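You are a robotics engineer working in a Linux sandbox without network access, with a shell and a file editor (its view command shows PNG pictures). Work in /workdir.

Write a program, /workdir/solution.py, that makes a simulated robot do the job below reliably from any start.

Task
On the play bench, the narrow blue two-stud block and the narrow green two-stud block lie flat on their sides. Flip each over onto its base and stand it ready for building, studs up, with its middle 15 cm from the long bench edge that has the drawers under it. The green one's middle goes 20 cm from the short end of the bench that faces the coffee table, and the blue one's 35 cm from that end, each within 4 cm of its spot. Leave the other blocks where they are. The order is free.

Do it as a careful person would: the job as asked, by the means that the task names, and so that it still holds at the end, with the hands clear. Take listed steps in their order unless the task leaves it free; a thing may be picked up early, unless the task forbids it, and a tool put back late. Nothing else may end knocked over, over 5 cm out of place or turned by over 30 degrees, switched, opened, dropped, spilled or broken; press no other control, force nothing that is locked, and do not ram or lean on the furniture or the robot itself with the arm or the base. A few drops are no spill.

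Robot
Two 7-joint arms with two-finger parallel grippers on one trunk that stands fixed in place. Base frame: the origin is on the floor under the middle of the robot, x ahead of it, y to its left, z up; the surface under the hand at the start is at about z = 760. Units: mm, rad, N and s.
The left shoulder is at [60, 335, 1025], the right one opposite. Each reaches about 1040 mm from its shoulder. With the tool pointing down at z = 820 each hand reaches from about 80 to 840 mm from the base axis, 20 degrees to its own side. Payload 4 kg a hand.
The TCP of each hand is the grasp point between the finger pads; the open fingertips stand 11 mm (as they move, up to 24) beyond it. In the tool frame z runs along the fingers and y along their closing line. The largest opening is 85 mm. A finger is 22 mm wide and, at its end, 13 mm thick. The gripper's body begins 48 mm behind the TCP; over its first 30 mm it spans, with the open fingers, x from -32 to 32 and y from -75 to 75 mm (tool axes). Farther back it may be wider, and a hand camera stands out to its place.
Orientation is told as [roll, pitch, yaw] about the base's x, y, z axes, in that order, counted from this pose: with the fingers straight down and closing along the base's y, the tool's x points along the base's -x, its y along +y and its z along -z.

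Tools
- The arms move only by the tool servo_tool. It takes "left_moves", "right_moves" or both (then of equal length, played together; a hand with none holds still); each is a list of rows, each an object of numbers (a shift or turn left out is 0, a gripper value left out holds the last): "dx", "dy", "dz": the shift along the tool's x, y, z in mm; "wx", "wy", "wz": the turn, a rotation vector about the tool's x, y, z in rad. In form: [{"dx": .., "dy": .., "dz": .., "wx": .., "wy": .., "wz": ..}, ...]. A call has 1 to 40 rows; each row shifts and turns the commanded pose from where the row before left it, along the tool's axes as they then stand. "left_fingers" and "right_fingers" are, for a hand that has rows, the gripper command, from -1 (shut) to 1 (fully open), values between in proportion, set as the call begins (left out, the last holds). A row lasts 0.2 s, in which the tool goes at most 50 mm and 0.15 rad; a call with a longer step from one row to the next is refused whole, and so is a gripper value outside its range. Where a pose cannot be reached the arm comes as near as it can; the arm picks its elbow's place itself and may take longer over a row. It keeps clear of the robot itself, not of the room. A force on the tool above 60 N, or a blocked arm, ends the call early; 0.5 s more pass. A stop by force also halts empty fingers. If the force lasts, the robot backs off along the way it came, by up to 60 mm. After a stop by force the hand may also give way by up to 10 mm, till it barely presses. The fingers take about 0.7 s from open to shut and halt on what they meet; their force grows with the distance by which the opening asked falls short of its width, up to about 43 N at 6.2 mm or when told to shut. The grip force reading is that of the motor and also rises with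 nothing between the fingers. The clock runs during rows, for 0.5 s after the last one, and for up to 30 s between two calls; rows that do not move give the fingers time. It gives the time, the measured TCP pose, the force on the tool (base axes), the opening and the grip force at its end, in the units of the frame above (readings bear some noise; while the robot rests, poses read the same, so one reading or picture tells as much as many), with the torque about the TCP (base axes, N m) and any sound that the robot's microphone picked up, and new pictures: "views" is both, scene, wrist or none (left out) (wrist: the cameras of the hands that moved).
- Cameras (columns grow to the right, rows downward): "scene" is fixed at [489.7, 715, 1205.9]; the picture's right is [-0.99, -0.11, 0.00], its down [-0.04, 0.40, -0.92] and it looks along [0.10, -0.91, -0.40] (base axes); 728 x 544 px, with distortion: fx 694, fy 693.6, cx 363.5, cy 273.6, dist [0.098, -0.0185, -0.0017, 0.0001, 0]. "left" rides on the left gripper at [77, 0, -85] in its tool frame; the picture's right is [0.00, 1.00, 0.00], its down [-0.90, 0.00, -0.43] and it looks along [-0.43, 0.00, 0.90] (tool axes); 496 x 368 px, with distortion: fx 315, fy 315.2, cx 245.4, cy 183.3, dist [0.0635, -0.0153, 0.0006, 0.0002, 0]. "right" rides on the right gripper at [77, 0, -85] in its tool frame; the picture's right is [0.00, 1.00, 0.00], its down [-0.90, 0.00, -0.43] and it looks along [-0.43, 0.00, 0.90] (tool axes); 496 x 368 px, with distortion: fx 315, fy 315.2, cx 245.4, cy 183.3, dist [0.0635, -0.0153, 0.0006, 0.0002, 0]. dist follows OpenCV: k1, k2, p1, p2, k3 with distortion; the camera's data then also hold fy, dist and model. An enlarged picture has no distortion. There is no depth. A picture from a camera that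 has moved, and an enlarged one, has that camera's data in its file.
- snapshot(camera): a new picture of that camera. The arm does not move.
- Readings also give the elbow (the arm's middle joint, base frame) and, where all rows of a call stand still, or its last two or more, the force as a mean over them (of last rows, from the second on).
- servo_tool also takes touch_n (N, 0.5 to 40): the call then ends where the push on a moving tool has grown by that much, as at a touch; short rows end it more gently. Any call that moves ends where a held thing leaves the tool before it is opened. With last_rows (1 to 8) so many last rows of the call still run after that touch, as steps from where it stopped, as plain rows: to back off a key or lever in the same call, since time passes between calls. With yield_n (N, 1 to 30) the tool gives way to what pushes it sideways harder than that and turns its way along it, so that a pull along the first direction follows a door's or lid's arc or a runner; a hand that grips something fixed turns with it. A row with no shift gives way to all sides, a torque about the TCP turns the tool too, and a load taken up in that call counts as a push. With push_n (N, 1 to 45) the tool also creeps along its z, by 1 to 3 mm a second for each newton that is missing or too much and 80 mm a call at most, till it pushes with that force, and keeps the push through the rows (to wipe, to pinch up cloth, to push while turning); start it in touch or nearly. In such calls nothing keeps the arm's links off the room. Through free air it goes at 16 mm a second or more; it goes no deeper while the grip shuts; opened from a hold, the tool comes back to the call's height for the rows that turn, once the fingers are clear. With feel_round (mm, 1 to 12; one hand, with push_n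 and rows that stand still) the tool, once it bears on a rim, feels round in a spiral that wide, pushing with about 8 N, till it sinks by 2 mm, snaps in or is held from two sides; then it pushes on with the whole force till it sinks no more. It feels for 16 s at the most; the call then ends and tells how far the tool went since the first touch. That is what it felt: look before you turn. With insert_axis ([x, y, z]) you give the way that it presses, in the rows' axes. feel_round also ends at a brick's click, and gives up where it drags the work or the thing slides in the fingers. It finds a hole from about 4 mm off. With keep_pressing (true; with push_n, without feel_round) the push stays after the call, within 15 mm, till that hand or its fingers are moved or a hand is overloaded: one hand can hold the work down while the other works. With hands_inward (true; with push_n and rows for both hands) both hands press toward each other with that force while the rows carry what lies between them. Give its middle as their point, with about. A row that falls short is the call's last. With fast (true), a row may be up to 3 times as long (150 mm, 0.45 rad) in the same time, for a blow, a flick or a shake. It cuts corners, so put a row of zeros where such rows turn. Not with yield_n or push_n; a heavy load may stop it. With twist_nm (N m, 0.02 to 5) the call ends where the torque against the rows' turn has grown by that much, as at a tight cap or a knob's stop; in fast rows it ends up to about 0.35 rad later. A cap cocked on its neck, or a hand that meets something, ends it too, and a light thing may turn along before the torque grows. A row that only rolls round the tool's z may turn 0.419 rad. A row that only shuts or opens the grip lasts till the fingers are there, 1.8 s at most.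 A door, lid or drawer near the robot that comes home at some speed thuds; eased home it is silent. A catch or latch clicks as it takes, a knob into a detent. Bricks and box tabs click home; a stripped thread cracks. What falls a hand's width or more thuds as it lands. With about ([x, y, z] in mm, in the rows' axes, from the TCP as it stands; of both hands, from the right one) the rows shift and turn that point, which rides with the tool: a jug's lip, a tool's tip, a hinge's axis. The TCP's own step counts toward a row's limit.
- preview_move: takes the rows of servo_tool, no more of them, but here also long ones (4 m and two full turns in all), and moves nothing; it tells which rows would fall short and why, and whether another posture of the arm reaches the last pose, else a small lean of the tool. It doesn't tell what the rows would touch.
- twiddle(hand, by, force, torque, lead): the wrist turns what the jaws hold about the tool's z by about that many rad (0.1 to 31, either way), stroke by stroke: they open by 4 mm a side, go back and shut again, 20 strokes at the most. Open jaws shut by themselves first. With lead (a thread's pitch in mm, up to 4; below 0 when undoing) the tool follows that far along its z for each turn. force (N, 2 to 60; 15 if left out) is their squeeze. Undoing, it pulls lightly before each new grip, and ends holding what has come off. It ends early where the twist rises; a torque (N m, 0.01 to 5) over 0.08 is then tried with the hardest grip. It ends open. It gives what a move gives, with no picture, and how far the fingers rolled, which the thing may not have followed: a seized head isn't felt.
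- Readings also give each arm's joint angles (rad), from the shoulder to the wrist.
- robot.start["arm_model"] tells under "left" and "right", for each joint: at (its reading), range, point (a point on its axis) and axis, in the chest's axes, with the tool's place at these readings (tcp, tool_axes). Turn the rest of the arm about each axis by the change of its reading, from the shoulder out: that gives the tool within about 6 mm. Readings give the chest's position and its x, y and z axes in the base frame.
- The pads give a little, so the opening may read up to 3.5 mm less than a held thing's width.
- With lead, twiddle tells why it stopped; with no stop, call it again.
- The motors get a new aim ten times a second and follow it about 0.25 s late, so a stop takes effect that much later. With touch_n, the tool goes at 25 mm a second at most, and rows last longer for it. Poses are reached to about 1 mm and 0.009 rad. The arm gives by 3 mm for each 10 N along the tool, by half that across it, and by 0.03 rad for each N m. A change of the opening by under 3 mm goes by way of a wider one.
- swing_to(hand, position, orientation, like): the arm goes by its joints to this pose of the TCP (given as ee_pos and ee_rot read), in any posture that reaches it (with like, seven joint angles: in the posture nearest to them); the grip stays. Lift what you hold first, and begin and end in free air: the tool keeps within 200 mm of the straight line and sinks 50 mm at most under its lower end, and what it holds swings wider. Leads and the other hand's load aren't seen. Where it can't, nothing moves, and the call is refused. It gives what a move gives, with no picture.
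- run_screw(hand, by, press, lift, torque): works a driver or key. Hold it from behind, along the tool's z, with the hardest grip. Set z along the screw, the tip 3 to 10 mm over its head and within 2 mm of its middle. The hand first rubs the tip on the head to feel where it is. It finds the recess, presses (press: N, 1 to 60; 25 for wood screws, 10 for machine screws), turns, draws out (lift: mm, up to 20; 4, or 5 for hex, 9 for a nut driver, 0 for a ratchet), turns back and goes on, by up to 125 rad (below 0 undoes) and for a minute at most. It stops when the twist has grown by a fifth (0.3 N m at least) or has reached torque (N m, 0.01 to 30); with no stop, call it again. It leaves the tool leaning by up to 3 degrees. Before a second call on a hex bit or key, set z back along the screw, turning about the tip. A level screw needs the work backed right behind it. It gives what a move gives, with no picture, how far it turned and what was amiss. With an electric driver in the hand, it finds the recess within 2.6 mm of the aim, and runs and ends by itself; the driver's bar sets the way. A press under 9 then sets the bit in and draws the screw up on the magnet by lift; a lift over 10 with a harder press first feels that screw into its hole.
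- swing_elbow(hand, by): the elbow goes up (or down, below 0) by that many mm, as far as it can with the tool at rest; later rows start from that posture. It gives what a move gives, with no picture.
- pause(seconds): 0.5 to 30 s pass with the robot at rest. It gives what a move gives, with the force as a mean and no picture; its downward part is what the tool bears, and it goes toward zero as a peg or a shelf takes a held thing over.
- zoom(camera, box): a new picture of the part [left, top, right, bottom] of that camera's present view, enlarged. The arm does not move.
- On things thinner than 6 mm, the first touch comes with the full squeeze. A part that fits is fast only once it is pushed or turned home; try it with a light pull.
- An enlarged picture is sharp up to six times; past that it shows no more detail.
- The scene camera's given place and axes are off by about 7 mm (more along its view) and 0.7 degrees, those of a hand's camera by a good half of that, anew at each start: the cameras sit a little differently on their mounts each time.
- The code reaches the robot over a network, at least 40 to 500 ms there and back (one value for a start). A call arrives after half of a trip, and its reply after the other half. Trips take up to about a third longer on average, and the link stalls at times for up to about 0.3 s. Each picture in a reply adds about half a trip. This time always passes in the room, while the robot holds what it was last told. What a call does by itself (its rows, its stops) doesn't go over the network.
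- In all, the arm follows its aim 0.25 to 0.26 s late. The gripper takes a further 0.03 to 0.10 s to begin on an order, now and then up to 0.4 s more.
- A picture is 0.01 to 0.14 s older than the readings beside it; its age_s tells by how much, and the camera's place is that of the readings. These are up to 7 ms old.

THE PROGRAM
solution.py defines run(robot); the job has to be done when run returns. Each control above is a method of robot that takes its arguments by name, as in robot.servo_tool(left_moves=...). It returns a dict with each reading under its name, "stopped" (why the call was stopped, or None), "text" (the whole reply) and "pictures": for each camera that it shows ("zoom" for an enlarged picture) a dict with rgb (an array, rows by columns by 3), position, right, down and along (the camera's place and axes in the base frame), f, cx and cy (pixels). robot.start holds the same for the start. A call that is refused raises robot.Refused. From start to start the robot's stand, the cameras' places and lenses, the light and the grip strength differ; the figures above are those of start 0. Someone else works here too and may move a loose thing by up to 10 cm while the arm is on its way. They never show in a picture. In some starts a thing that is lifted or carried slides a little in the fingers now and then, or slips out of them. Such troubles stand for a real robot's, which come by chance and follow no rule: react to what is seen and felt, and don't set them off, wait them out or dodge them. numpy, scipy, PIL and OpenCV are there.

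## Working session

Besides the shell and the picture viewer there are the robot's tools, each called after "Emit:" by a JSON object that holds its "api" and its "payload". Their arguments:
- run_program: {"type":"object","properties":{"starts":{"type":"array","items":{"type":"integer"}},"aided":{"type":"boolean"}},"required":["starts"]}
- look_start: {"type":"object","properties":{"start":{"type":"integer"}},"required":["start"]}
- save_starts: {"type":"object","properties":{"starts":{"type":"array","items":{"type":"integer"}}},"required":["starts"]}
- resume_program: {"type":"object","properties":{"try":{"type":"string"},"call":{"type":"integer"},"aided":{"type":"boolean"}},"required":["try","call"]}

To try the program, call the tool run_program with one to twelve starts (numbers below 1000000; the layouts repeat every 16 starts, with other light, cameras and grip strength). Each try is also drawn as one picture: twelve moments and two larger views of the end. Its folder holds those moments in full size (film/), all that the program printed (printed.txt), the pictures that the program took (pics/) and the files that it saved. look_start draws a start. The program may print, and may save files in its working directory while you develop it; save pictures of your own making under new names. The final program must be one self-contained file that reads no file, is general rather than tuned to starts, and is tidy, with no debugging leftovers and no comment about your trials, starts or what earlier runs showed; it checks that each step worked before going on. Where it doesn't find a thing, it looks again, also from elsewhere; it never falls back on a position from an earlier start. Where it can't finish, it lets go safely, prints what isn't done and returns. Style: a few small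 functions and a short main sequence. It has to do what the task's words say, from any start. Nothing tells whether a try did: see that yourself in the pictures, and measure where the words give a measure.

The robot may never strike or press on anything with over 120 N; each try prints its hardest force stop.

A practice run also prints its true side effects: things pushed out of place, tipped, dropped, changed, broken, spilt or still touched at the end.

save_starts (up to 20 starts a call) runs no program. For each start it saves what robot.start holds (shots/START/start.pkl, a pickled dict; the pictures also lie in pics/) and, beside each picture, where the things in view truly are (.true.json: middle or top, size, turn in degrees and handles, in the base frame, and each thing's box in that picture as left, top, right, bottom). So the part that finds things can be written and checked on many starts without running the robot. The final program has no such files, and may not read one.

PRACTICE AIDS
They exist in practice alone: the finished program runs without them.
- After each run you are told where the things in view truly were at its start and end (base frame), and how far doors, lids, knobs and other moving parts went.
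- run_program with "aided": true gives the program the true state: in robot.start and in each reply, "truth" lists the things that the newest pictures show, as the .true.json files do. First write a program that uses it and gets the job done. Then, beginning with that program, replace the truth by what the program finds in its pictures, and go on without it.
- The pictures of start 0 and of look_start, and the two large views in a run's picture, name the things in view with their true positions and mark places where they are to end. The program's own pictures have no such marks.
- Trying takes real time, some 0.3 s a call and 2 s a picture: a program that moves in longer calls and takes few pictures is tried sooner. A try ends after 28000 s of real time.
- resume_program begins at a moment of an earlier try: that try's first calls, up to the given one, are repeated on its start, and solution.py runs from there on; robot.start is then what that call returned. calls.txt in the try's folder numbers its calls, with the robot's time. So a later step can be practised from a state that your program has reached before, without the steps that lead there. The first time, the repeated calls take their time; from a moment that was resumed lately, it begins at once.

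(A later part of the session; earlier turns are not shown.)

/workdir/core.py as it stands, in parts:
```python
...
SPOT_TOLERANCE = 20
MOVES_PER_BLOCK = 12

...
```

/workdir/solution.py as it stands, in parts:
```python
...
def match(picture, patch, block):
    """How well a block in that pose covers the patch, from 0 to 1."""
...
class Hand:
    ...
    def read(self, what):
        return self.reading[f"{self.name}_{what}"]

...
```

View /workdir/sheet.png

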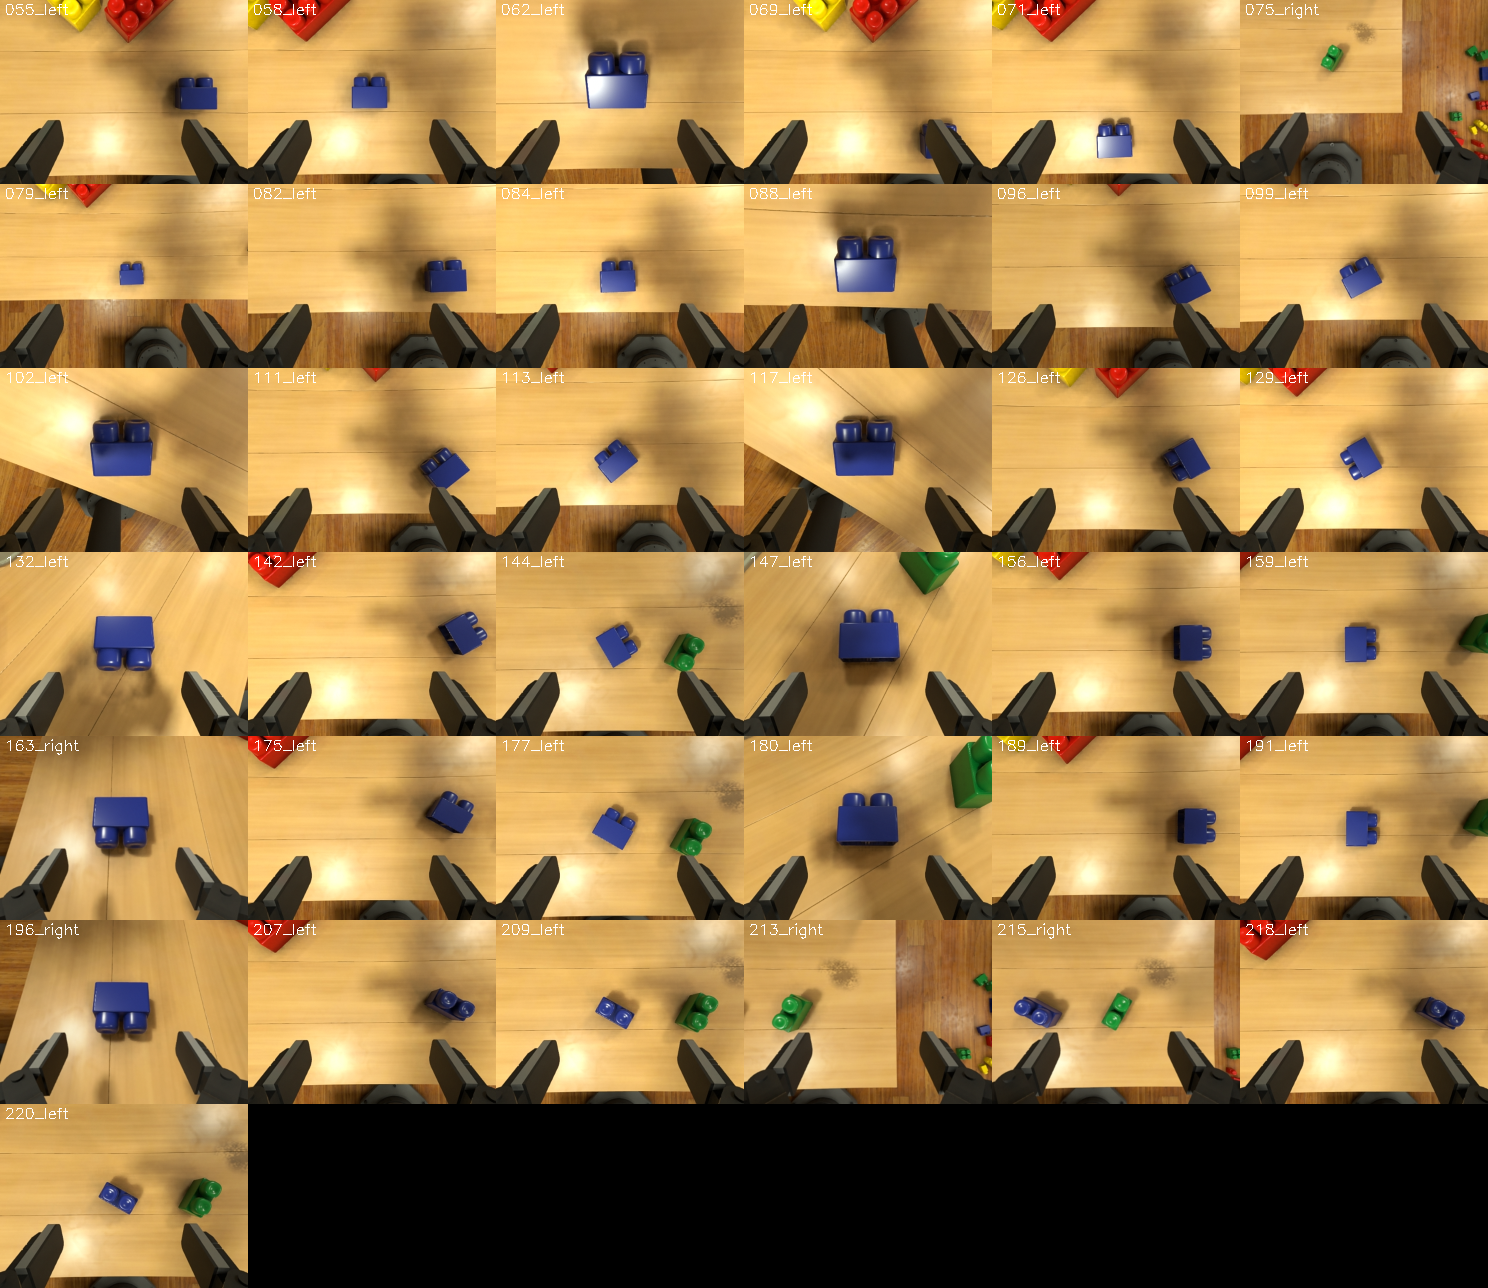

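```bash
cd /workdir && for r in $(ls runs | cut -d_ -f1 | sort -u); do d=$(ls -d runs/${r}_* | head -1); echo $r n=$(ls -d runs/${r}_* | wc -l) $(grep -hE '^(OPEN, SQUEEZE|APPROACH, LIFT|SQUEEZE|LIFT)' $d/solution.py | tr '\n' ';') held=$(cat runs/${r}_*/log.txt 2>/dev/null | grep -c HELD); done
python - <<'E'
import glob,re,ast,numpy as np
for d in sorted(glob.glob('runs/0*')):
    try: L=open(d+'/log.txt').read().split('\n')
    except: continue
    out=[]
    for i,l in enumerate(L):
        if 'HELD' in l:
            m=re.match(r'\s*HELD \[(\S+) (\S+) (\S+)\|.*?\] (\[.*\])',l)
            if not m: continue
            h=np.array([float(x) for x in m.groups()[:3]]); T=ast.literal_eval(m.group(4))
            if not T: out.append('?'); continue
            c,y,t=min(T,key=lambda t:np.linalg.norm(np.array(t[0])-h))
            dev=min(abs(t-k) for k in (0,90,180))
            slip='leaves' in L[i-1] or 'left the' in L[i-1] or 'stopped' in L[i-1]
            out.append('SLIP' if slip else f'{dev}/{h[2]-c[2]:.0f}')
    if out: print(d[5:],' '.join(out))
E
```

```text
002 n=1 held=0
003 n=8 held=0
004 n=2 APPROACH, LIFT = 85, 35; held=0
005 n=3 APPROACH, LIFT = 80, 45; held=11
006 n=3 APPROACH, LIFT = 80, 45;OPEN, SQUEEZE = 85, 2.5; held=11
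007 n=10 APPROACH, LIFT = 80, 25;OPEN, SQUEEZE = 85, 3.5; held=46
008 n=12 APPROACH, LIFT = 80, 25;OPEN, SQUEEZE = 85, 3.5; held=47
009 n=12 APPROACH, LIFT = 80, 25;OPEN, SQUEEZE = 85, 3.5; held=40
010 n=3 APPROACH, LIFT = 80, 25;OPEN, SQUEEZE = 85, 3.5; held=47
011 n=12 APPROACH, LIFT = 80, 25;OPEN, SQUEEZE = 85, 3.5; held=76
012 n=8 APPROACH, LIFT = 80, 25;OPEN, SQUEEZE = 85, 3.5; held=25
013 n=12 APPROACH, LIFT = 80, 25;OPEN, SQUEEZE = 85, 3.5; held=0
014 n=2 APPROACH, LIFT = 80, 25;OPEN, SQUEEZE = 85, 3.5; held=6
005_start0 0/0 0/9
005_start1 4/4 SLIP 0/10 12/5
005_start2 SLIP 2/3 0/11 SLIP 7/2
006_start0 1/0 0/10 1/-2
006_start1 1/-1 0/55 SLIP 3/-1
006_start2 SLIP 4/2 15/21 4/2
007_start1 1/-1 SLIP 1/9 2/18
007_start10 0/5 0/9 0/-1
007_start2 1/-3 SLIP SLIP SLIP 0/24
007_start3 1/4 0/10 0/2
007_start4 0/27 11/16 1/2
007_start5 0/0 1/12 1/-3
007_start6 36/7 4/0 6/23 SLIP 12/6
007_start7 0/1 0/10 1/2
007_start8 0/3 0/9 1/2
007_start9 5/6 SLIP SLIP 36/2 20/30 9/8 0/11 1/16 0/16 1/11 17/32 0/17 SLIP 0/9
008_start11 1/-1 0/9 SLIP 2/0
008_start12 0/-1 0/10 35/10
008_start13 SLIP SLIP SLIP 5/4 1/8 28/-4
008_start14 1/2 0/10 1/-1
008_start15 1/-2 0/10 1/-1
008_start16 1/1 0/10 1/2
008_start17 42/9 3/24 1/-2 0/9 7/9
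008_start18 1/-5 SLIP 3/10 39/17 SLIP 1/11 0/1
008_start19 1/0 0/9 0/-1
008_start20 5/3 0/9 4/4
008_start21 0/-1 0/9 0/2
008_start9 36/8 1/0 0/10 6/2
009_start12 0/-1 0/9 1/9 35/12 0/10 16/12 0/0
009_start22 0/2 0/11 1/0
009_start23 0/2 0/9 0/0
009_start24 1/5 0/9 1/-1
009_start25 1/-6 0/10 1/0
009_start26 1/-2 0/9 0/-3
009_start27 1/-1 0/10 0/3
009_start28 0/-4 0/9 0/-2
009_start29 0/-5 0/11 0/0
009_start30 0/-1 0/10 0/-2
009_start31 1/0 1/11 0/0
009_start32 0/1 0/11 0/2
010_start3 0/11 0/4 3/2 0/2 0/12 0/10 0/10 0/9 0/9 0/10 0/10 0/10 0/10 0/10 0/10 0/10
010_start4 0/10 3/2 44/19 0/36 0/35 0/10 0/11 0/11 0/35 0/36 0/10 1/10 0/35 0/35 0/35 2/36 5/31 1/10 28/32 31/27 SLIP 0/0
010_start5 0/6 1/-2 0/-2 0/-1 0/8 0/4 0/10 1/3 0/9
011_start0 1/9 0/9 0/10 1/0 0/10 0/-2
011_start10 0/10 0/10 2/5 0/9 1/1
011_start14 0/9 0/3 0/6 2/1 1/2 0/9 0/11 0/10 0/10 0/9 0/10 0/11 0/10 0/11 0/11 0/10
011_start15 0/9 0/9 0/-3 0/-3
011_start16 0/10 0/0 0/-1 0/0 0/11 0/1
011_start19 0/9 0/10 1/1 0/10 1/0
011_start20 0/9 0/10 0/-1 SLIP SLIP 0/-2
011_start22 0/11 0/9 0/11 0/3 0/10 0/1
011_start3 0/10 0/10 0/4 0/11 0/1
011_start4 1/35 6/17 7/3 0/9 8/3
011_start5 0/9 0/8 0/-2 0/12 0/-6
011_start8 0/11 0/0 0/-2 1/-2 1/1 0/9 0/0
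012_start1 SLIP 4/1 1/13 0/-1
012_start12 0/0 0/11 1/-1
012_start17 2/-3 3/10 5/-2
012_start2 0/-2 25/28 0/2
012_start4 0/2 4/16 1/4
012_start6 11/12 0/10 4/5
012_start7 1/0 0/10 0/2
012_start9 0/27 0/10 1/1
014_start103 0/2 0/35 9/5
014_start104 2/-5 21/26 1/-1
```

```bash
cd /workdir && sed -i 's/^MOVES_PER_BLOCK = 12/MOVES_PER_BLOCK = 25/' core.py && cp core.py solution.py && cat > audit.py <<'E'
import sys,glob,re,cv2,numpy as np
# per try: what each pick led to (from the list of calls), and a sheet of the end views
ims=[]
for d in sorted(sum((glob.glob(f'runs/{r}_*') for r in sys.argv[1:]),[])):
    c=[l.split()[-1] for l in open(d+'/calls.txt') if l.strip()]
    ev=[]
    for i,k in enumerate(c):
        if k=='preview_move' and c[i+1]=='servo_tool':
            if c[i+2]!='snapshot': ev.append('NOAPPROACH'); continue
            j=c.index('snapshot',i+3); seg=c[i+3:j]
            n=seg.count('servo_tool')-seg.count('swing_to')
            ev.append({3:'gone',4:'touch',5:'empty',6:'SLIP',7:'ok'}.get(n,f'?{n}'))
    print(d[5:],len(c),' '.join(ev))
    fs=[f for f in sorted(glob.glob(d+'/pics/*.png')) if 'scene' not in f][-4:]
    row=[]
    for f,box in zip((fs[0],fs[1],fs[2],fs[3]),(None,)*4):
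        im=cv2.imread(f); row.append(im)
    def crop(im,col):
        b,g,r=cv2.split(im.astype(int)); m=((g>1.15*np.maximum(r,b)+4) if col=='g' else (b>1.15*np.maximum(r,g)+4)).astype(np.uint8)
        n,l,s,cc=cv2.connectedComponentsWithStats(m); k=1+s[1:,4].argmax(); x,y=cc[k].astype(int)
        p=cv2.copyMakeBorder(im,60,60,60,60,cv2.BORDER_CONSTANT); return p[y:y+120,x:x+120]
    t=np.hstack([crop(row[0],'g'),crop(row[1],'g'),crop(row[2],'b'),crop(row[3],'b')]).copy()
    cv2.putText(t,d.split('start')[1],(2,13),0,.5,(0,0,0),2); ims.append(cv2.copyMakeBorder(t,2,2,4,4,0))
while len(ims)%3: ims.append(ims[0]*0)
cv2.imwrite('sheet.png',np.vstack([np.hstack(ims[i:i+3]) for i in range(0,len(ims),3)]))
E
python audit.py 013
```

```text
013_start100 74 gone ok ok ok
013_start101 65 ok ok ok
013_start102 65 ok ok ok
013_start103 86 gone ok SLIP ok ok
013_start104 181 SLIP ok empty SLIP SLIP ok ok ok ok ok ok
013_start105 75 gone ok ok ok
013_start106 76 ok empty ok ok
013_start107 75 gone ok ok ok
013_start108 81 ok ok ok ok
013_start109 65 ok ok ok
013_start110 75 gone ok ok ok
013_start111 77 ok empty ok ok
```

View /workdir/sheet.png

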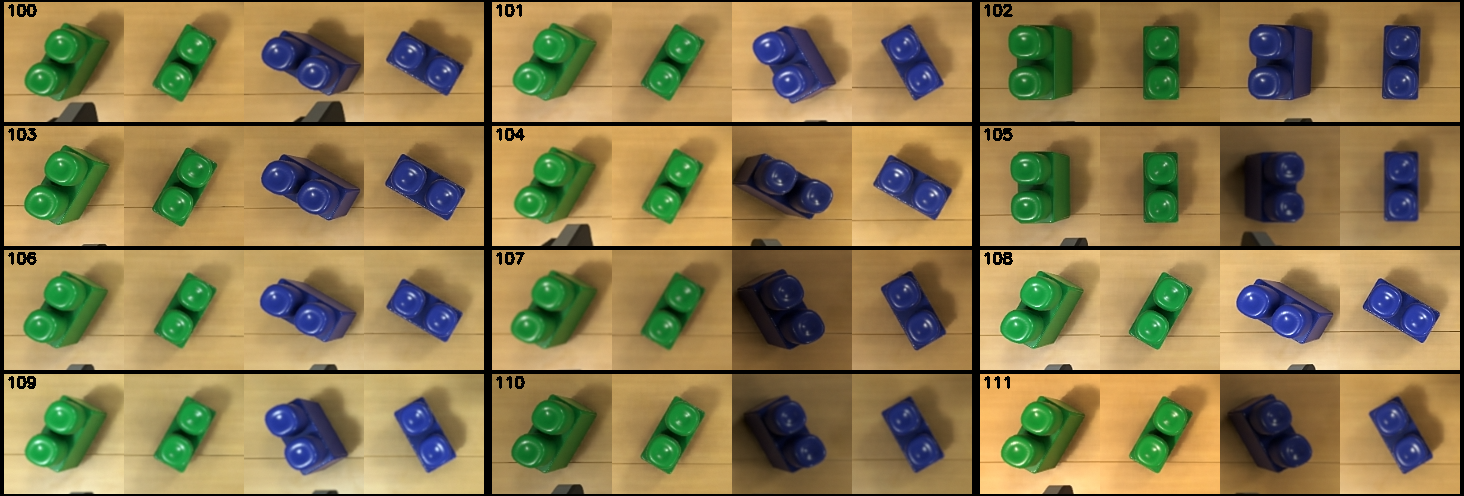

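Emit:
{"api": "run_program", "payload": {"starts": [112,113,114,115,116,117,118,119,120,121,122,123]}}

```text
start 112: the program ran to its end; ended at 192 s after 74 calls; force stops 0; side effects: none; picture: runs/015_start112/film.png
truly, at the start (base frame, mm): two-stud block middle [664.0, 210.0, 776.0], turned -90.0 degrees; two-stud block middle [726.0, -240.0, 776.0], turned -90.0 degrees
truly, at the end (base frame, mm): two-stud block middle [656.0, -1.0, 789.0], turned -180.0 degrees; two-stud block middle [655.0, -151.0, 789.0], turned 180.0 degrees; eight-stud block middle [833.0, 310.0, 789.0], turned -47.0 degrees; square block middle [832.0, 434.0, 789.0], turned -42.0 degrees
The green block stands on its spot.
The blue block stands on its spot.

start 113: the program ran to its end; ended at 187 s after 74 calls; force stops 0; side effects: none; picture: runs/015_start113/film.png
truly, at the start (base frame, mm): two-stud block middle [714.0, 160.0, 776.0], turned -90.0 degrees; two-stud block middle [776.0, -290.0, 776.0], turned -90.0 degrees
truly, at the end (base frame, mm): two-stud block middle [697.0, -47.0, 789.0], turned -120.0 degrees; two-stud block middle [696.0, -199.0, 789.0], turned 153.0 degrees; square block middle [882.0, 384.0, 789.0], turned -42.0 degrees
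The green block stands on its spot.
The blue block stands on its spot.

start 114: the program ran to its end; ended at 185 s after 66 calls; force stops 0; side effects: none; picture: runs/015_start114/film.png
truly, at the start (base frame, mm): two-stud block middle [714.0, 210.0, 776.0], turned -90.0 degrees; two-stud block middle [776.0, -240.0, 776.0], turned -90.0 degrees
truly, at the end (base frame, mm): two-stud block middle [702.0, 3.0, 789.0], turned -150.0 degrees; two-stud block middle [702.0, -148.0, 789.0], turned 150.0 degrees; eight-stud block middle [883.0, 310.0, 789.0], turned -47.0 degrees
The green block stands on its spot.
The blue block stands on its spot.

start 115: the program ran to its end; ended at 230 s after 77 calls; force stops 0; side effects: none; picture: runs/015_start115/film.png
truly, at the start (base frame, mm): two-stud block middle [664.0, 210.0, 776.0], turned -90.0 degrees; two-stud block middle [726.0, -240.0, 776.0], turned -90.0 degrees; eight-stud block middle [833.0, 310.0, 789.0], turned -47.0 degrees
truly, at the end (base frame, mm): two-stud block middle [648.0, 1.0, 789.0], turned -180.0 degrees; two-stud block middle [647.0, -149.0, 789.0], turned -180.0 degrees; eight-stud block middle [833.0, 310.0, 789.0], turned -47.0 degrees
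truly, parts that move: right bench drawer slides from 0 (shut) to 360 (open) mm: 0 at the start, 0 to 0 on the way, 0 at the end
The green block stands on its spot.
The blue block stands on its spot.

start 116: the program ran to its end; ended at 223 s after 77 calls; force stops 0; side effects: none; picture: runs/015_start116/film.png
truly, at the start (base frame, mm): two-stud block middle [714.0, 160.0, 776.0], turned -90.0 degrees; two-stud block middle [776.0, -290.0, 776.0], turned -90.0 degrees; eight-stud block middle [883.0, 260.0, 789.0], turned -47.0 degrees
truly, at the end (base frame, mm): two-stud block middle [704.0, -51.0, 789.0], turned -120.0 degrees; two-stud block middle [705.0, -200.0, 789.0], turned 150.0 degrees; square block middle [882.0, 384.0, 789.0], turned -42.0 degrees
The green block stands on its spot.
The blue block stands on its spot.

start 117: the program ran to its end; ended at 178 s after 64 calls; force stops 0; side effects: none; picture: runs/015_start117/film.png
truly, at the start (base frame, mm): two-stud block middle [714.0, 210.0, 776.0], turned -90.0 degrees; two-stud block middle [776.0, -240.0, 776.0], turned -90.0 degrees
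truly, at the end (base frame, mm): two-stud block middle [703.0, -4.0, 789.0], turned -150.0 degrees; two-stud block middle [699.0, -160.0, 789.0], turned 150.0 degrees; eight-stud block middle [883.0, 310.0, 789.0], turned -47.0 degrees
The green block stands on its spot.
The blue block stands on its spot.

start 118: the program ran to its end; ended at 195 s after 76 calls; force stops 0; side effects: none; picture: runs/015_start118/film.png
truly, at the start (base frame, mm): two-stud block middle [664.0, 210.0, 776.0], turned -90.0 degrees; two-stud block middle [726.0, -240.0, 776.0], turned -90.0 degrees; eight-stud block middle [833.0, 310.0, 789.0], turned -47.0 degrees; right bench drawer middle [723.0, 25.0, 632.0], slid to 0.0 (shut 0.0, open 360.0)
truly, at the end (base frame, mm): two-stud block middle [653.0, 1.0, 789.0], turned 180.0 degrees; two-stud block middle [653.0, -148.0, 789.0], turned 180.0 degrees; eight-stud block middle [833.0, 310.0, 789.0], turned -47.0 degrees
truly, parts that move: right bench drawer slides from 0 (shut) to 360 (open) mm: 0 at the start, 0 to 0 on the way, 0 at the end
The green block stands on its spot.
The blue block stands on its spot.

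start 119: the program ran to its end; ended at 177 s after 65 calls; force stops 0; side effects: none; picture: runs/015_start119/film.png
truly, at the start (base frame, mm): two-stud block middle [714.0, 160.0, 776.0], turned -90.0 degrees; two-stud block middle [776.0, -290.0, 776.0], turned -90.0 degrees; eight-stud block middle [883.0, 260.0, 789.0], turned -47.0 degrees
truly, at the end (base frame, mm): two-stud block middle [701.0, -47.0, 789.0], turned -120.0 degrees; two-stud block middle [701.0, -197.0, 789.0], turned 150.0 degrees; square block middle [882.0, 384.0, 789.0], turned -42.0 degrees
The green block stands on its spot.
The blue block stands on its spot.

start 120: the program ran to its end; ended at 214 s after 87 calls; force stops 0; side effects: none; picture: runs/015_start120/film.png
truly, at the start (base frame, mm): two-stud block middle [714.0, 210.0, 776.0], turned -90.0 degrees; two-stud block middle [776.0, -240.0, 776.0], turned -90.0 degrees
truly, at the end (base frame, mm): two-stud block middle [702.0, 0.0, 789.0], turned -150.0 degrees; two-stud block middle [703.0, -149.0, 789.0], turned 150.0 degrees; eight-stud block middle [883.0, 310.0, 789.0], turned -47.0 degrees
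The green block stands on its spot.
The blue block stands on its spot.

start 121: the program ran to its end; ended at 189 s after 74 calls; force stops 0; side effects: none; picture: runs/015_start121/film.png
truly, at the start (base frame, mm): two-stud block middle [664.0, 210.0, 776.0], turned -90.0 degrees; two-stud block middle [726.0, -240.0, 776.0], turned -90.0 degrees; eight-stud block middle [833.0, 310.0, 789.0], turned -47.0 degrees
truly, at the end (base frame, mm): two-stud block middle [644.0, -2.0, 789.0], turned 180.0 degrees; two-stud block middle [645.0, -153.0, 789.0], turned -180.0 degrees; eight-stud block middle [833.0, 310.0, 789.0], turned -47.0 degrees
truly, parts that move: right bench drawer slides from 0 (shut) to 360 (open) mm: 0 at the start, 0 to 0 on the way, 0 at the end
The green block stands on its spot.
The blue block stands on its spot.

start 122: the program ran to its end; ended at 173 s after 65 calls; force stops 0; side effects: none; picture: runs/015_start122/film.png
truly, at the start (base frame, mm): two-stud block middle [714.0, 160.0, 776.0], turned -90.0 degrees; two-stud block middle [776.0, -290.0, 776.0], turned -90.0 degrees
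truly, at the end (base frame, mm): two-stud block middle [705.0, -48.0, 789.0], turned -120.0 degrees; two-stud block middle [702.0, -197.0, 789.0], turned 150.0 degrees; square block middle [882.0, 384.0, 789.0], turned -42.0 degrees
The green block stands on its spot.
The blue block stands on its spot.

start 123: the program ran to its end; ended at 274 s after 117 calls; force stops 0; side effects: none; picture: runs/015_start123/film.png
truly, at the start (base frame, mm): two-stud block middle [714.0, 210.0, 776.0], turned -90.0 degrees; two-stud block middle [776.0, -240.0, 776.0], turned -90.0 degrees
truly, at the end (base frame, mm): two-stud block middle [698.0, -1.0, 789.0], turned -150.0 degrees; two-stud block middle [699.0, -149.0, 789.0], turned 150.0 degrees
The green block stands on its spot.
The blue block stands on its spot.
```

Emit:
{"api": "run_program", "payload": {"starts": [2001,2002,2003,2004,2005,2006,2007,2008,2009,2010,2011,2012]}}

```text
start 2001: the program ran to its end; ended at 237 s after 89 calls; force stops 0; side effects: none; picture: runs/016_start2001/film.png
truly, at the start (base frame, mm): two-stud block middle [714.0, 160.0, 776.0], turned -90.0 degrees; two-stud block middle [776.0, -290.0, 776.0], turned -90.0 degrees
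truly, at the end (base frame, mm): two-stud block middle [699.0, -47.0, 789.0], turned -120.0 degrees; two-stud block middle [701.0, -195.0, 789.0], turned 150.0 degrees; square block middle [882.0, 384.0, 789.0], turned -42.0 degrees
The green block stands on its spot.
The blue block stands on its spot.

start 2002: the program ran to its end; ended at 181 s after 75 calls; force stops 0; side effects: none; picture: runs/016_start2002/film.png
truly, at the start (base frame, mm): two-stud block middle [714.0, 210.0, 776.0], turned -90.0 degrees; two-stud block middle [776.0, -240.0, 776.0], turned -90.0 degrees
truly, at the end (base frame, mm): two-stud block middle [709.0, 4.0, 789.0], turned -150.0 degrees; two-stud block middle [706.0, -156.0, 789.0], turned 154.0 degrees; eight-stud block middle [883.0, 310.0, 789.0], turned -47.0 degrees
truly, parts that move: right bench drawer slides from 0 (shut) to 360 (open) mm: 0 at the start, 0 to 0 on the way, 0 at the end; middle bench drawer slides from 0 (shut) to 360 (open) mm: 0 at the start, 0 to 0 on the way, 0 at the end
The green block stands on its spot.
The blue block stands on its spot.

start 2003: the program ran to its end; ended at 175 s after 65 calls; force stops 0; side effects: none; picture: runs/016_start2003/film.png
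truly, at the start (base frame, mm): two-stud block middle [664.0, 210.0, 776.0], turned -90.0 degrees; two-stud block middle [726.0, -240.0, 776.0], turned -90.0 degrees; eight-stud block middle [833.0, 310.0, 789.0], turned -47.0 degrees; right bench drawer middle [723.0, 25.0, 632.0], slid to 0.0 (shut 0.0, open 360.0)
truly, at the end (base frame, mm): two-stud block middle [651.0, -3.0, 789.0], turned 180.0 degrees; two-stud block middle [650.0, -152.0, 789.0], turned -180.0 degrees; eight-stud block middle [833.0, 310.0, 789.0], turned -47.0 degrees
truly, parts that move: right bench drawer slides from 0 (shut) to 360 (open) mm: 0 at the start, 0 to 0 on the way, 0 at the end
The green block stands on its spot.
The blue block stands on its spot.

start 2004: the program ran to its end; ended at 172 s after 65 calls; force stops 0; side effects: none; picture: runs/016_start2004/film.png
truly, at the start (base frame, mm): two-stud block middle [714.0, 160.0, 776.0], turned -90.0 degrees; two-stud block middle [776.0, -290.0, 776.0], turned -90.0 degrees
truly, at the end (base frame, mm): two-stud block middle [696.0, -47.0, 789.0], turned -120.0 degrees; two-stud block middle [700.0, -199.0, 789.0], turned 150.0 degrees; square block middle [882.0, 384.0, 789.0], turned -42.0 degrees
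The green block stands on its spot.
The blue block stands on its spot.

start 2005: the program ran to its end; ended at 190 s after 65 calls; force stops 0; side effects: none; picture: runs/016_start2005/film.png
truly, at the start (base frame, mm): two-stud block middle [714.0, 210.0, 776.0], turned -90.0 degrees; two-stud block middle [776.0, -240.0, 776.0], turned -90.0 degrees
truly, at the end (base frame, mm): two-stud block middle [695.0, 0.0, 789.0], turned -150.0 degrees; two-stud block middle [697.0, -149.0, 789.0], turned 150.0 degrees; eight-stud block middle [883.0, 310.0, 789.0], turned -47.0 degrees
The green block stands on its spot.
The blue block stands on its spot.

start 2006: the program ran to its end; ended at 173 s after 66 calls; force stops 0; side effects: none; picture: runs/016_start2006/film.png
truly, at the start (base frame, mm): two-stud block middle [664.0, 210.0, 776.0], turned -90.0 degrees; two-stud block middle [726.0, -240.0, 776.0], turned -90.0 degrees; eight-stud block middle [833.0, 310.0, 789.0], turned -47.0 degrees
truly, at the end (base frame, mm): two-stud block middle [653.0, 1.0, 789.0], turned 180.0 degrees; two-stud block middle [652.0, -147.0, 789.0], turned 180.0 degrees; eight-stud block middle [833.0, 310.0, 789.0], turned -47.0 degrees; square block middle [832.0, 434.0, 789.0], turned -42.0 degrees
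The green block stands on its spot.
The blue block stands on its spot.

start 2007: the program ran to its end; ended at 258 s after 93 calls; force stops 0; side effects: none; picture: runs/016_start2007/film.png
truly, at the start (base frame, mm): two-stud block middle [714.0, 160.0, 776.0], turned -90.0 degrees; two-stud block middle [776.0, -290.0, 776.0], turned -90.0 degrees
truly, at the end (base frame, mm): two-stud block middle [703.0, -46.0, 789.0], turned -120.0 degrees; two-stud block middle [704.0, -196.0, 789.0], turned 151.0 degrees; square block middle [882.0, 384.0, 789.0], turned -42.0 degrees
The green block stands on its spot.
The blue block stands on its spot.

start 2008: the program ran to its end; ended at 353 s after 136 calls; force stops 0; side effects: none; picture: runs/016_start2008/film.png
truly, at the start (base frame, mm): two-stud block middle [714.0, 210.0, 776.0], turned -90.0 degrees; two-stud block middle [776.0, -240.0, 776.0], turned -90.0 degrees; eight-stud block middle [883.0, 310.0, 789.0], turned -47.0 degrees
truly, at the end (base frame, mm): two-stud block middle [698.0, 0.0, 789.0], turned -120.0 degrees; two-stud block middle [699.0, -152.0, 789.0], turned 150.0 degrees; eight-stud block middle [883.0, 310.0, 789.0], turned -47.0 degrees
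The green block stands on its spot.
The blue block stands on its spot.

start 2009: the program ran to its end; ended at 197 s after 75 calls; force stops 0; side effects: none; picture: runs/016_start2009/film.png
truly, at the start (base frame, mm): two-stud block middle [664.0, 210.0, 776.0], turned -90.0 degrees; two-stud block middle [726.0, -240.0, 776.0], turned -90.0 degrees; eight-stud block middle [833.0, 310.0, 789.0], turned -47.0 degrees
truly, at the end (base frame, mm): two-stud block middle [653.0, 1.0, 789.0], turned 180.0 degrees; two-stud block middle [652.0, -148.0, 789.0], turned -180.0 degrees; eight-stud block middle [833.0, 310.0, 789.0], turned -47.0 degrees; square block middle [832.0, 434.0, 789.0], turned -42.0 degrees
The green block stands on its spot.
The blue block stands on its spot.

start 2010: the program ran to its end; ended at 184 s after 65 calls; force stops 0; side effects: none; picture: runs/016_start2010/film.png
truly, at the start (base frame, mm): two-stud block middle [714.0, 160.0, 776.0], turned -90.0 degrees; two-stud block middle [776.0, -290.0, 776.0], turned -90.0 degrees
truly, at the end (base frame, mm): two-stud block middle [697.0, -48.0, 789.0], turned -120.0 degrees; two-stud block middle [696.0, -198.0, 789.0], turned 150.0 degrees; square block middle [882.0, 384.0, 789.0], turned -42.0 degrees
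The green block stands on its spot.
The blue block stands on its spot.

start 2011: the program ran to its end; ended at 273 s after 108 calls; force stops 0; side effects: none; picture: runs/016_start2011/film.png
truly, at the start (base frame, mm): two-stud block middle [714.0, 210.0, 776.0], turned -90.0 degrees; two-stud block middle [776.0, -240.0, 776.0], turned -90.0 degrees
truly, at the end (base frame, mm): two-stud block middle [708.0, 2.0, 789.0], turned -120.0 degrees; two-stud block middle [704.0, -147.0, 789.0], turned 150.0 degrees; eight-stud block middle [883.0, 310.0, 789.0], turned -47.0 degrees
The green block stands on its spot.
The blue block stands on its spot.

start 2012: the program ran to its end; ended at 181 s after 65 calls; force stops 0; side effects: none; picture: runs/016_start2012/film.png
truly, at the start (base frame, mm): two-stud block middle [714.0, 160.0, 776.0], turned -90.0 degrees; two-stud block middle [776.0, -290.0, 776.0], turned -90.0 degrees; eight-stud block middle [883.0, 260.0, 789.0], turned -47.0 degrees
truly, at the end (base frame, mm): two-stud block middle [701.0, -50.0, 789.0], turned -120.0 degrees; two-stud block middle [701.0, -200.0, 789.0], turned 150.0 degrees; square block middle [882.0, 384.0, 789.0], turned -42.0 degrees
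The green block stands on its spot.
The blue block stands on its spot.
```

Emit:
{"api": "run_program", "payload": {"starts": [31013,31014,31015,31016,31017,31018,31019,31020,31021,31022,31023,31024]}}

```text
start 31013: the program ran to its end; ended at 162 s after 66 calls; force stops 0; side effects: none; picture: runs/017_start31013/film.png
truly, at the start (base frame, mm): two-stud block middle [714.0, 210.0, 776.0], turned -90.0 degrees; two-stud block middle [776.0, -240.0, 776.0], turned -90.0 degrees; eight-stud block middle [883.0, 310.0, 789.0], turned -47.0 degrees
truly, at the end (base frame, mm): two-stud block middle [702.0, 3.0, 789.0], turned -150.0 degrees; two-stud block middle [700.0, -149.0, 789.0], turned 150.0 degrees
The green block stands on its spot.
The blue block stands on its spot.

start 31014: the program ran to its end; ended at 178 s after 81 calls; force stops 0; side effects: none; picture: runs/017_start31014/film.png
truly, at the start (base frame, mm): two-stud block middle [664.0, 210.0, 776.0], turned -90.0 degrees; two-stud block middle [726.0, -240.0, 776.0], turned -90.0 degrees; eight-stud block middle [833.0, 310.0, 789.0], turned -47.0 degrees
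truly, at the end (base frame, mm): two-stud block middle [653.0, 1.0, 789.0], turned -180.0 degrees; two-stud block middle [653.0, -150.0, 789.0], turned -180.0 degrees; eight-stud block middle [833.0, 310.0, 789.0], turned -47.0 degrees; square block middle [832.0, 434.0, 789.0], turned -42.0 degrees
The green block stands on its spot.
The blue block stands on its spot.

start 31015: the program ran to its end; ended at 166 s after 65 calls; force stops 0; side effects: none; picture: runs/017_start31015/film.png
truly, at the start (base frame, mm): two-stud block middle [714.0, 160.0, 776.0], turned -90.0 degrees; two-stud block middle [776.0, -290.0, 776.0], turned -90.0 degrees
truly, at the end (base frame, mm): two-stud block middle [701.0, -49.0, 789.0], turned -120.0 degrees; two-stud block middle [700.0, -198.0, 789.0], turned 151.0 degrees; square block middle [882.0, 384.0, 789.0], turned -42.0 degrees
truly, parts that move: right bench drawer slides from 0 (shut) to 360 (open) mm: 0 at the start, 0 to 0 on the way, 0 at the end; middle bench drawer slides from 0 (shut) to 360 (open) mm: 0 at the start, 0 to 0 on the way, 0 at the end
The green block stands on its spot.
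The blue block stands on its spot.

start 31016: the program ran to its end; ended at 214 s after 93 calls; force stops 0; side effects: none; picture: runs/017_start31016/film.png
truly, at the start (base frame, mm): two-stud block middle [714.0, 210.0, 776.0], turned -90.0 degrees; two-stud block middle [776.0, -240.0, 776.0], turned -90.0 degrees
truly, at the end (base frame, mm): two-stud block middle [697.0, 12.0, 789.0], turned -151.0 degrees; two-stud block middle [705.0, -153.0, 789.0], turned 150.0 degrees; eight-stud block middle [883.0, 310.0, 789.0], turned -47.0 degrees
The green block stands on its spot.
The blue block stands on its spot.

start 31017: the program ran to its end; ended at 188 s after 75 calls; force stops 0; side effects: none; picture: runs/017_start31017/film.png
truly, at the start (base frame, mm): two-stud block middle [664.0, 210.0, 776.0], turned -90.0 degrees; two-stud block middle [726.0, -240.0, 776.0], turned -90.0 degrees
truly, at the end (base frame, mm): two-stud block middle [652.0, 7.0, 789.0], turned 179.0 degrees; two-stud block middle [651.0, -151.0, 789.0], turned -180.0 degrees; eight-stud block middle [833.0, 310.0, 789.0], turned -47.0 degrees
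The green block stands on its spot.
The blue block stands on its spot.

start 31018: the program ran to its end; ended at 297 s after 117 calls; force stops 0; side effects: none; picture: runs/017_start31018/film.png
truly, at the start (base frame, mm): two-stud block middle [714.0, 160.0, 776.0], turned -90.0 degrees; two-stud block middle [776.0, -290.0, 776.0], turned -90.0 degrees
truly, at the end (base frame, mm): two-stud block middle [705.0, -48.0, 789.0], turned -120.0 degrees; two-stud block middle [708.0, -198.0, 789.0], turned 150.0 degrees; square block middle [882.0, 384.0, 789.0], turned -42.0 degrees
truly, parts that move: right bench drawer slides from 0 (shut) to 360 (open) mm: 0 at the start, 0 to 0 on the way, 0 at the end; middle bench drawer slides from 0 (shut) to 360 (open) mm: 0 at the start, 0 to 0 on the way, 0 at the end
The green block stands on its spot.
The blue block stands on its spot.

start 31019: the program ran to its end; ended at 193 s after 76 calls; force stops 0; side effects: none; picture: runs/017_start31019/film.png
truly, at the start (base frame, mm): two-stud block middle [714.0, 210.0, 776.0], turned -90.0 degrees; two-stud block middle [776.0, -240.0, 776.0], turned -90.0 degrees
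truly, at the end (base frame, mm): two-stud block middle [701.0, 1.0, 789.0], turned -150.0 degrees; two-stud block middle [701.0, -150.0, 789.0], turned 150.0 degrees; eight-stud block middle [883.0, 310.0, 789.0], turned -47.0 degrees
The green block stands on its spot.
The blue block stands on its spot.

start 31020: the program ran to its end; ended at 157 s after 65 calls; force stops 0; side effects: none; picture: runs/017_start31020/film.png
truly, at the start (base frame, mm): two-stud block middle [714.0, 160.0, 776.0], turned -90.0 degrees; two-stud block middle [776.0, -290.0, 776.0], turned -90.0 degrees; eight-stud block middle [883.0, 260.0, 789.0], turned -47.0 degrees
truly, at the end (base frame, mm): two-stud block middle [701.0, -51.0, 789.0], turned -120.0 degrees; two-stud block middle [700.0, -201.0, 789.0], turned 150.0 degrees; square block middle [882.0, 384.0, 789.0], turned -42.0 degrees
The green block stands on its spot.
The blue block stands on its spot.

start 31021: the program ran to its end; ended at 168 s after 66 calls; force stops 0; side effects: none; picture: runs/017_start31021/film.png
truly, at the start (base frame, mm): two-stud block middle [714.0, 210.0, 776.0], turned -90.0 degrees; two-stud block middle [776.0, -240.0, 776.0], turned -90.0 degrees
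truly, at the end (base frame, mm): two-stud block middle [704.0, -2.0, 789.0], turned -150.0 degrees; two-stud block middle [704.0, -150.0, 789.0], turned 150.0 degrees; eight-stud block middle [883.0, 310.0, 789.0], turned -47.0 degrees
The green block stands on its spot.
The blue block stands on its spot.

start 31022: the program ran to its end; ended at 251 s after 116 calls; force stops 0; side effects: none; picture: runs/017_start31022/film.png
truly, at the start (base frame, mm): two-stud block middle [714.0, 210.0, 776.0], turned -90.0 degrees; two-stud block middle [776.0, -240.0, 776.0], turned -90.0 degrees
truly, at the end (base frame, mm): two-stud block middle [700.0, -1.0, 789.0], turned -150.0 degrees; two-stud block middle [698.0, -154.0, 789.0], turned 150.0 degrees; eight-stud block middle [883.0, 310.0, 789.0], turned -47.0 degrees
The green block stands on its spot.
The blue block stands on its spot.

start 31023: the program ran to its end; ended at 187 s after 78 calls; force stops 0; side effects: none; picture: runs/017_start31023/film.png
truly, at the start (base frame, mm): two-stud block middle [714.0, 210.0, 776.0], turned -90.0 degrees; two-stud block middle [776.0, -240.0, 776.0], turned -90.0 degrees
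truly, at the end (base frame, mm): two-stud block middle [700.0, 6.0, 789.0], turned -150.0 degrees; two-stud block middle [700.0, -145.0, 789.0], turned 150.0 degrees; eight-stud block middle [883.0, 310.0, 789.0], turned -47.0 degrees
The green block stands on its spot.
The blue block stands on its spot.

start 31024: the program ran to its end; ended at 181 s after 66 calls; force stops 0; side effects: none; picture: runs/017_start31024/film.png
truly, at the start (base frame, mm): two-stud block middle [664.0, 210.0, 776.0], turned -90.0 degrees; two-stud block middle [726.0, -240.0, 776.0], turned -90.0 degrees; eight-stud block middle [833.0, 310.0, 789.0], turned -47.0 degrees; square block middle [832.0, 434.0, 789.0], turned -42.0 degrees
truly, at the end (base frame, mm): two-stud block middle [654.0, 0.0, 789.0], turned -180.0 degrees; two-stud block middle [654.0, -151.0, 789.0], turned 180.0 degrees; eight-stud block middle [833.0, 310.0, 789.0], turned -47.0 degrees
truly, parts that move: right bench drawer slides from 0 (shut) to 360 (open) mm: 0 at the start, 0 to 0 on the way, 0 at the end
The green block stands on its spot.
The blue block stands on its spot.
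```

```bash
cd /workdir && python audit.py 015 016 017
```

```text
015_start112 74 gone ok ok ok
015_start113 74 gone ok ok ok
015_start114 66 ok ok ok
015_start115 77 empty ok ok ok
015_start116 77 SLIP ok ok ok
015_start117 64 ok SLIP ok
015_start118 76 touch ok ok ok
015_start119 65 ok ok ok
015_start120 87 gone ok SLIP ok ok
015_start121 74 gone ok ok ok
015_start122 65 ok ok ok
015_start123 117 gone ok ok SLIP SLIP SLIP ok
016_start2001 89 SLIP SLIP ok ok ok
016_start2002 75 gone ok ok ok
016_start2003 65 ok ok ok
016_start2004 65 ok ok ok
016_start2005 65 ok ok ok
016_start2006 66 ok ok ok
016_start2007 93 ok ok SLIP ok ok
016_start2008 136 ok SLIP ok ok ok ok ok ok
016_start2009 75 gone ok ok ok
016_start2010 65 ok ok ok
016_start2011 108 gone ok SLIP SLIP ok ok
016_start2012 65 ok ok ok
017_start31013 66 ok ok ok
017_start31014 81 gone ok ok ok
017_start31015 65 ok ok ok
017_start31016 93 gone ok ok SLIP ok
017_start31017 75 gone ok ok ok
017_start31018 117 gone ok ok SLIP SLIP ok ok
017_start31019 76 touch ok ok ok
017_start31020 65 ok ok ok
017_start31021 66 ok ok ok
017_start31022 116 gone SLIP SLIP ok SLIP ok ok
017_start31023 78 ok SLIP ok ok
017_start31024 66 ok ok ok
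```

View /workdir/sheet.png

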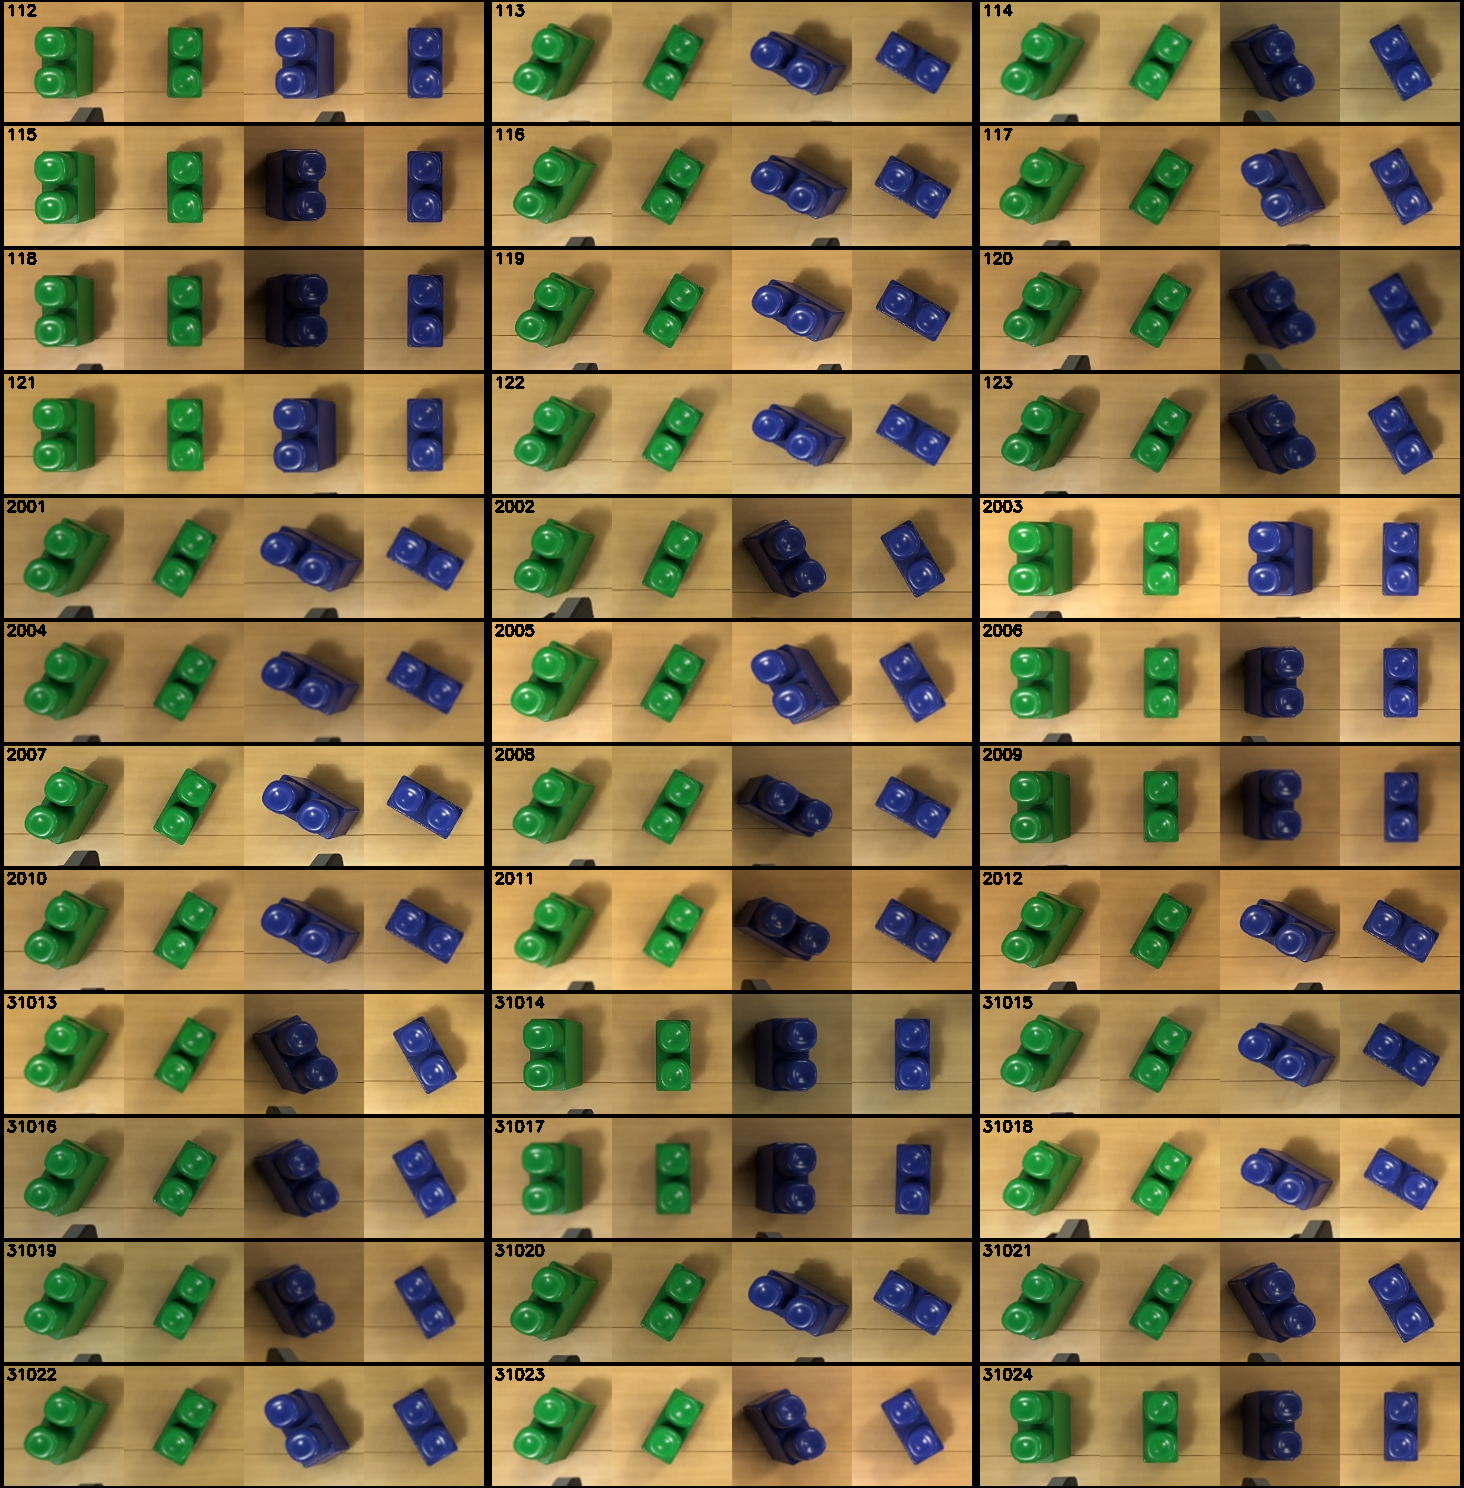

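```bash
cd /workdir && cat > audit2.py <<'E'
import sys,glob,json,cv2,numpy as np,core
# where the block was in the look before an aborted pick and in the look after it
def load(f):
    j=json.load(open(f[:-4]+'.json')); p={k:(np.array(v) if isinstance(v,list) else v) for k,v in j.items()}
    p['rgb']=cv2.imread(f)[...,::-1].copy(); return p
print(json.load(open(sorted(glob.glob('runs/015_start118/pics/*right.json'))[1])))
E
python audit2.py; python - <<'E'
import cv2,glob,numpy as np
rows=[]
for d,sl in (('015_start118',slice(4,11)),('017_start31019',slice(4,11)),('015_start115',slice(4,11)),('015_start112',slice(4,11))):
    fs=[f for f in sorted(glob.glob(f'runs/{d}/pics/*.png')) if 'scene' not in f][sl]
    ims=[]
    for f in fs:
        im=cv2.resize(cv2.imread(f),None,fx=.44,fy=.44,interpolation=cv2.INTER_AREA)
        cv2.putText(im,d[9:]+' '+f.split('/')[-1][:-4],(4,14),0,.45,(0,0,0),1); ims.append(im)
    rows.append(np.hstack(ims))
fs=[f for f in sorted(glob.glob('runs/016_start2008/pics/*.png')) if 'scene' not in f][9:37]
ims=[]
for f in fs:
    im=cv2.resize(cv2.imread(f),None,fx=.44,fy=.44,interpolation=cv2.INTER_AREA)
    cv2.putText(im,'2008 '+f.split('/')[-1][:-4],(4,14),0,.45,(0,0,0),1); ims.append(im)
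while len(ims)%7: ims.append(ims[0]*0)
rows+=[np.hstack(ims[i:i+7]) for i in range(0,len(ims),7)]
cv2.imwrite('sheet.png',np.vstack(rows))
E
sed -n 10,24p runs/015_start118/calls.txt; sed -n 10,24p runs/017_start31019/calls.txt
```

```text
{'position': [622.4, -230.6, 1228.5], 'right': [0.0046, -1.0, -0.002], 'down': [-1.0, -0.0046, 0.0059], 'along': [-0.0059, 0.0019, -1.0], 'f': 315.0, 'cx': 245.4, 'cy': 183.3, 'fy': 315.2, 'dist': [0.0635, -0.0153, 0.0006, 0.0002, 0], 'model': 'radial', 'age_s': 0.043}
10 33.2 s servo_tool
11 33.3 s snapshot
12 37.1 s preview_move
13 39.7 s servo_tool
14 39.8 s snapshot
15 43.3 s servo_tool
16 44.0 s servo_tool
17 45.7 s servo_tool
18 48.1 s servo_tool
19 48.2 s snapshot
20 52.8 s servo_tool
21 52.9 s snapshot
22 56.8 s preview_move
23 59.4 s servo_tool
24 59.5 s snapshot
10 32.0 s servo_tool
11 32.3 s snapshot
12 34.4 s preview_move
13 37.2 s servo_tool
14 37.5 s snapshot
15 41.5 s servo_tool
16 42.5 s servo_tool
17 44.5 s servo_tool
18 47.1 s servo_tool
19 47.4 s snapshot
20 50.6 s servo_tool
21 50.9 s snapshot
22 53.4 s preview_move
23 56.2 s servo_tool
24 56.5 s snapshot
```

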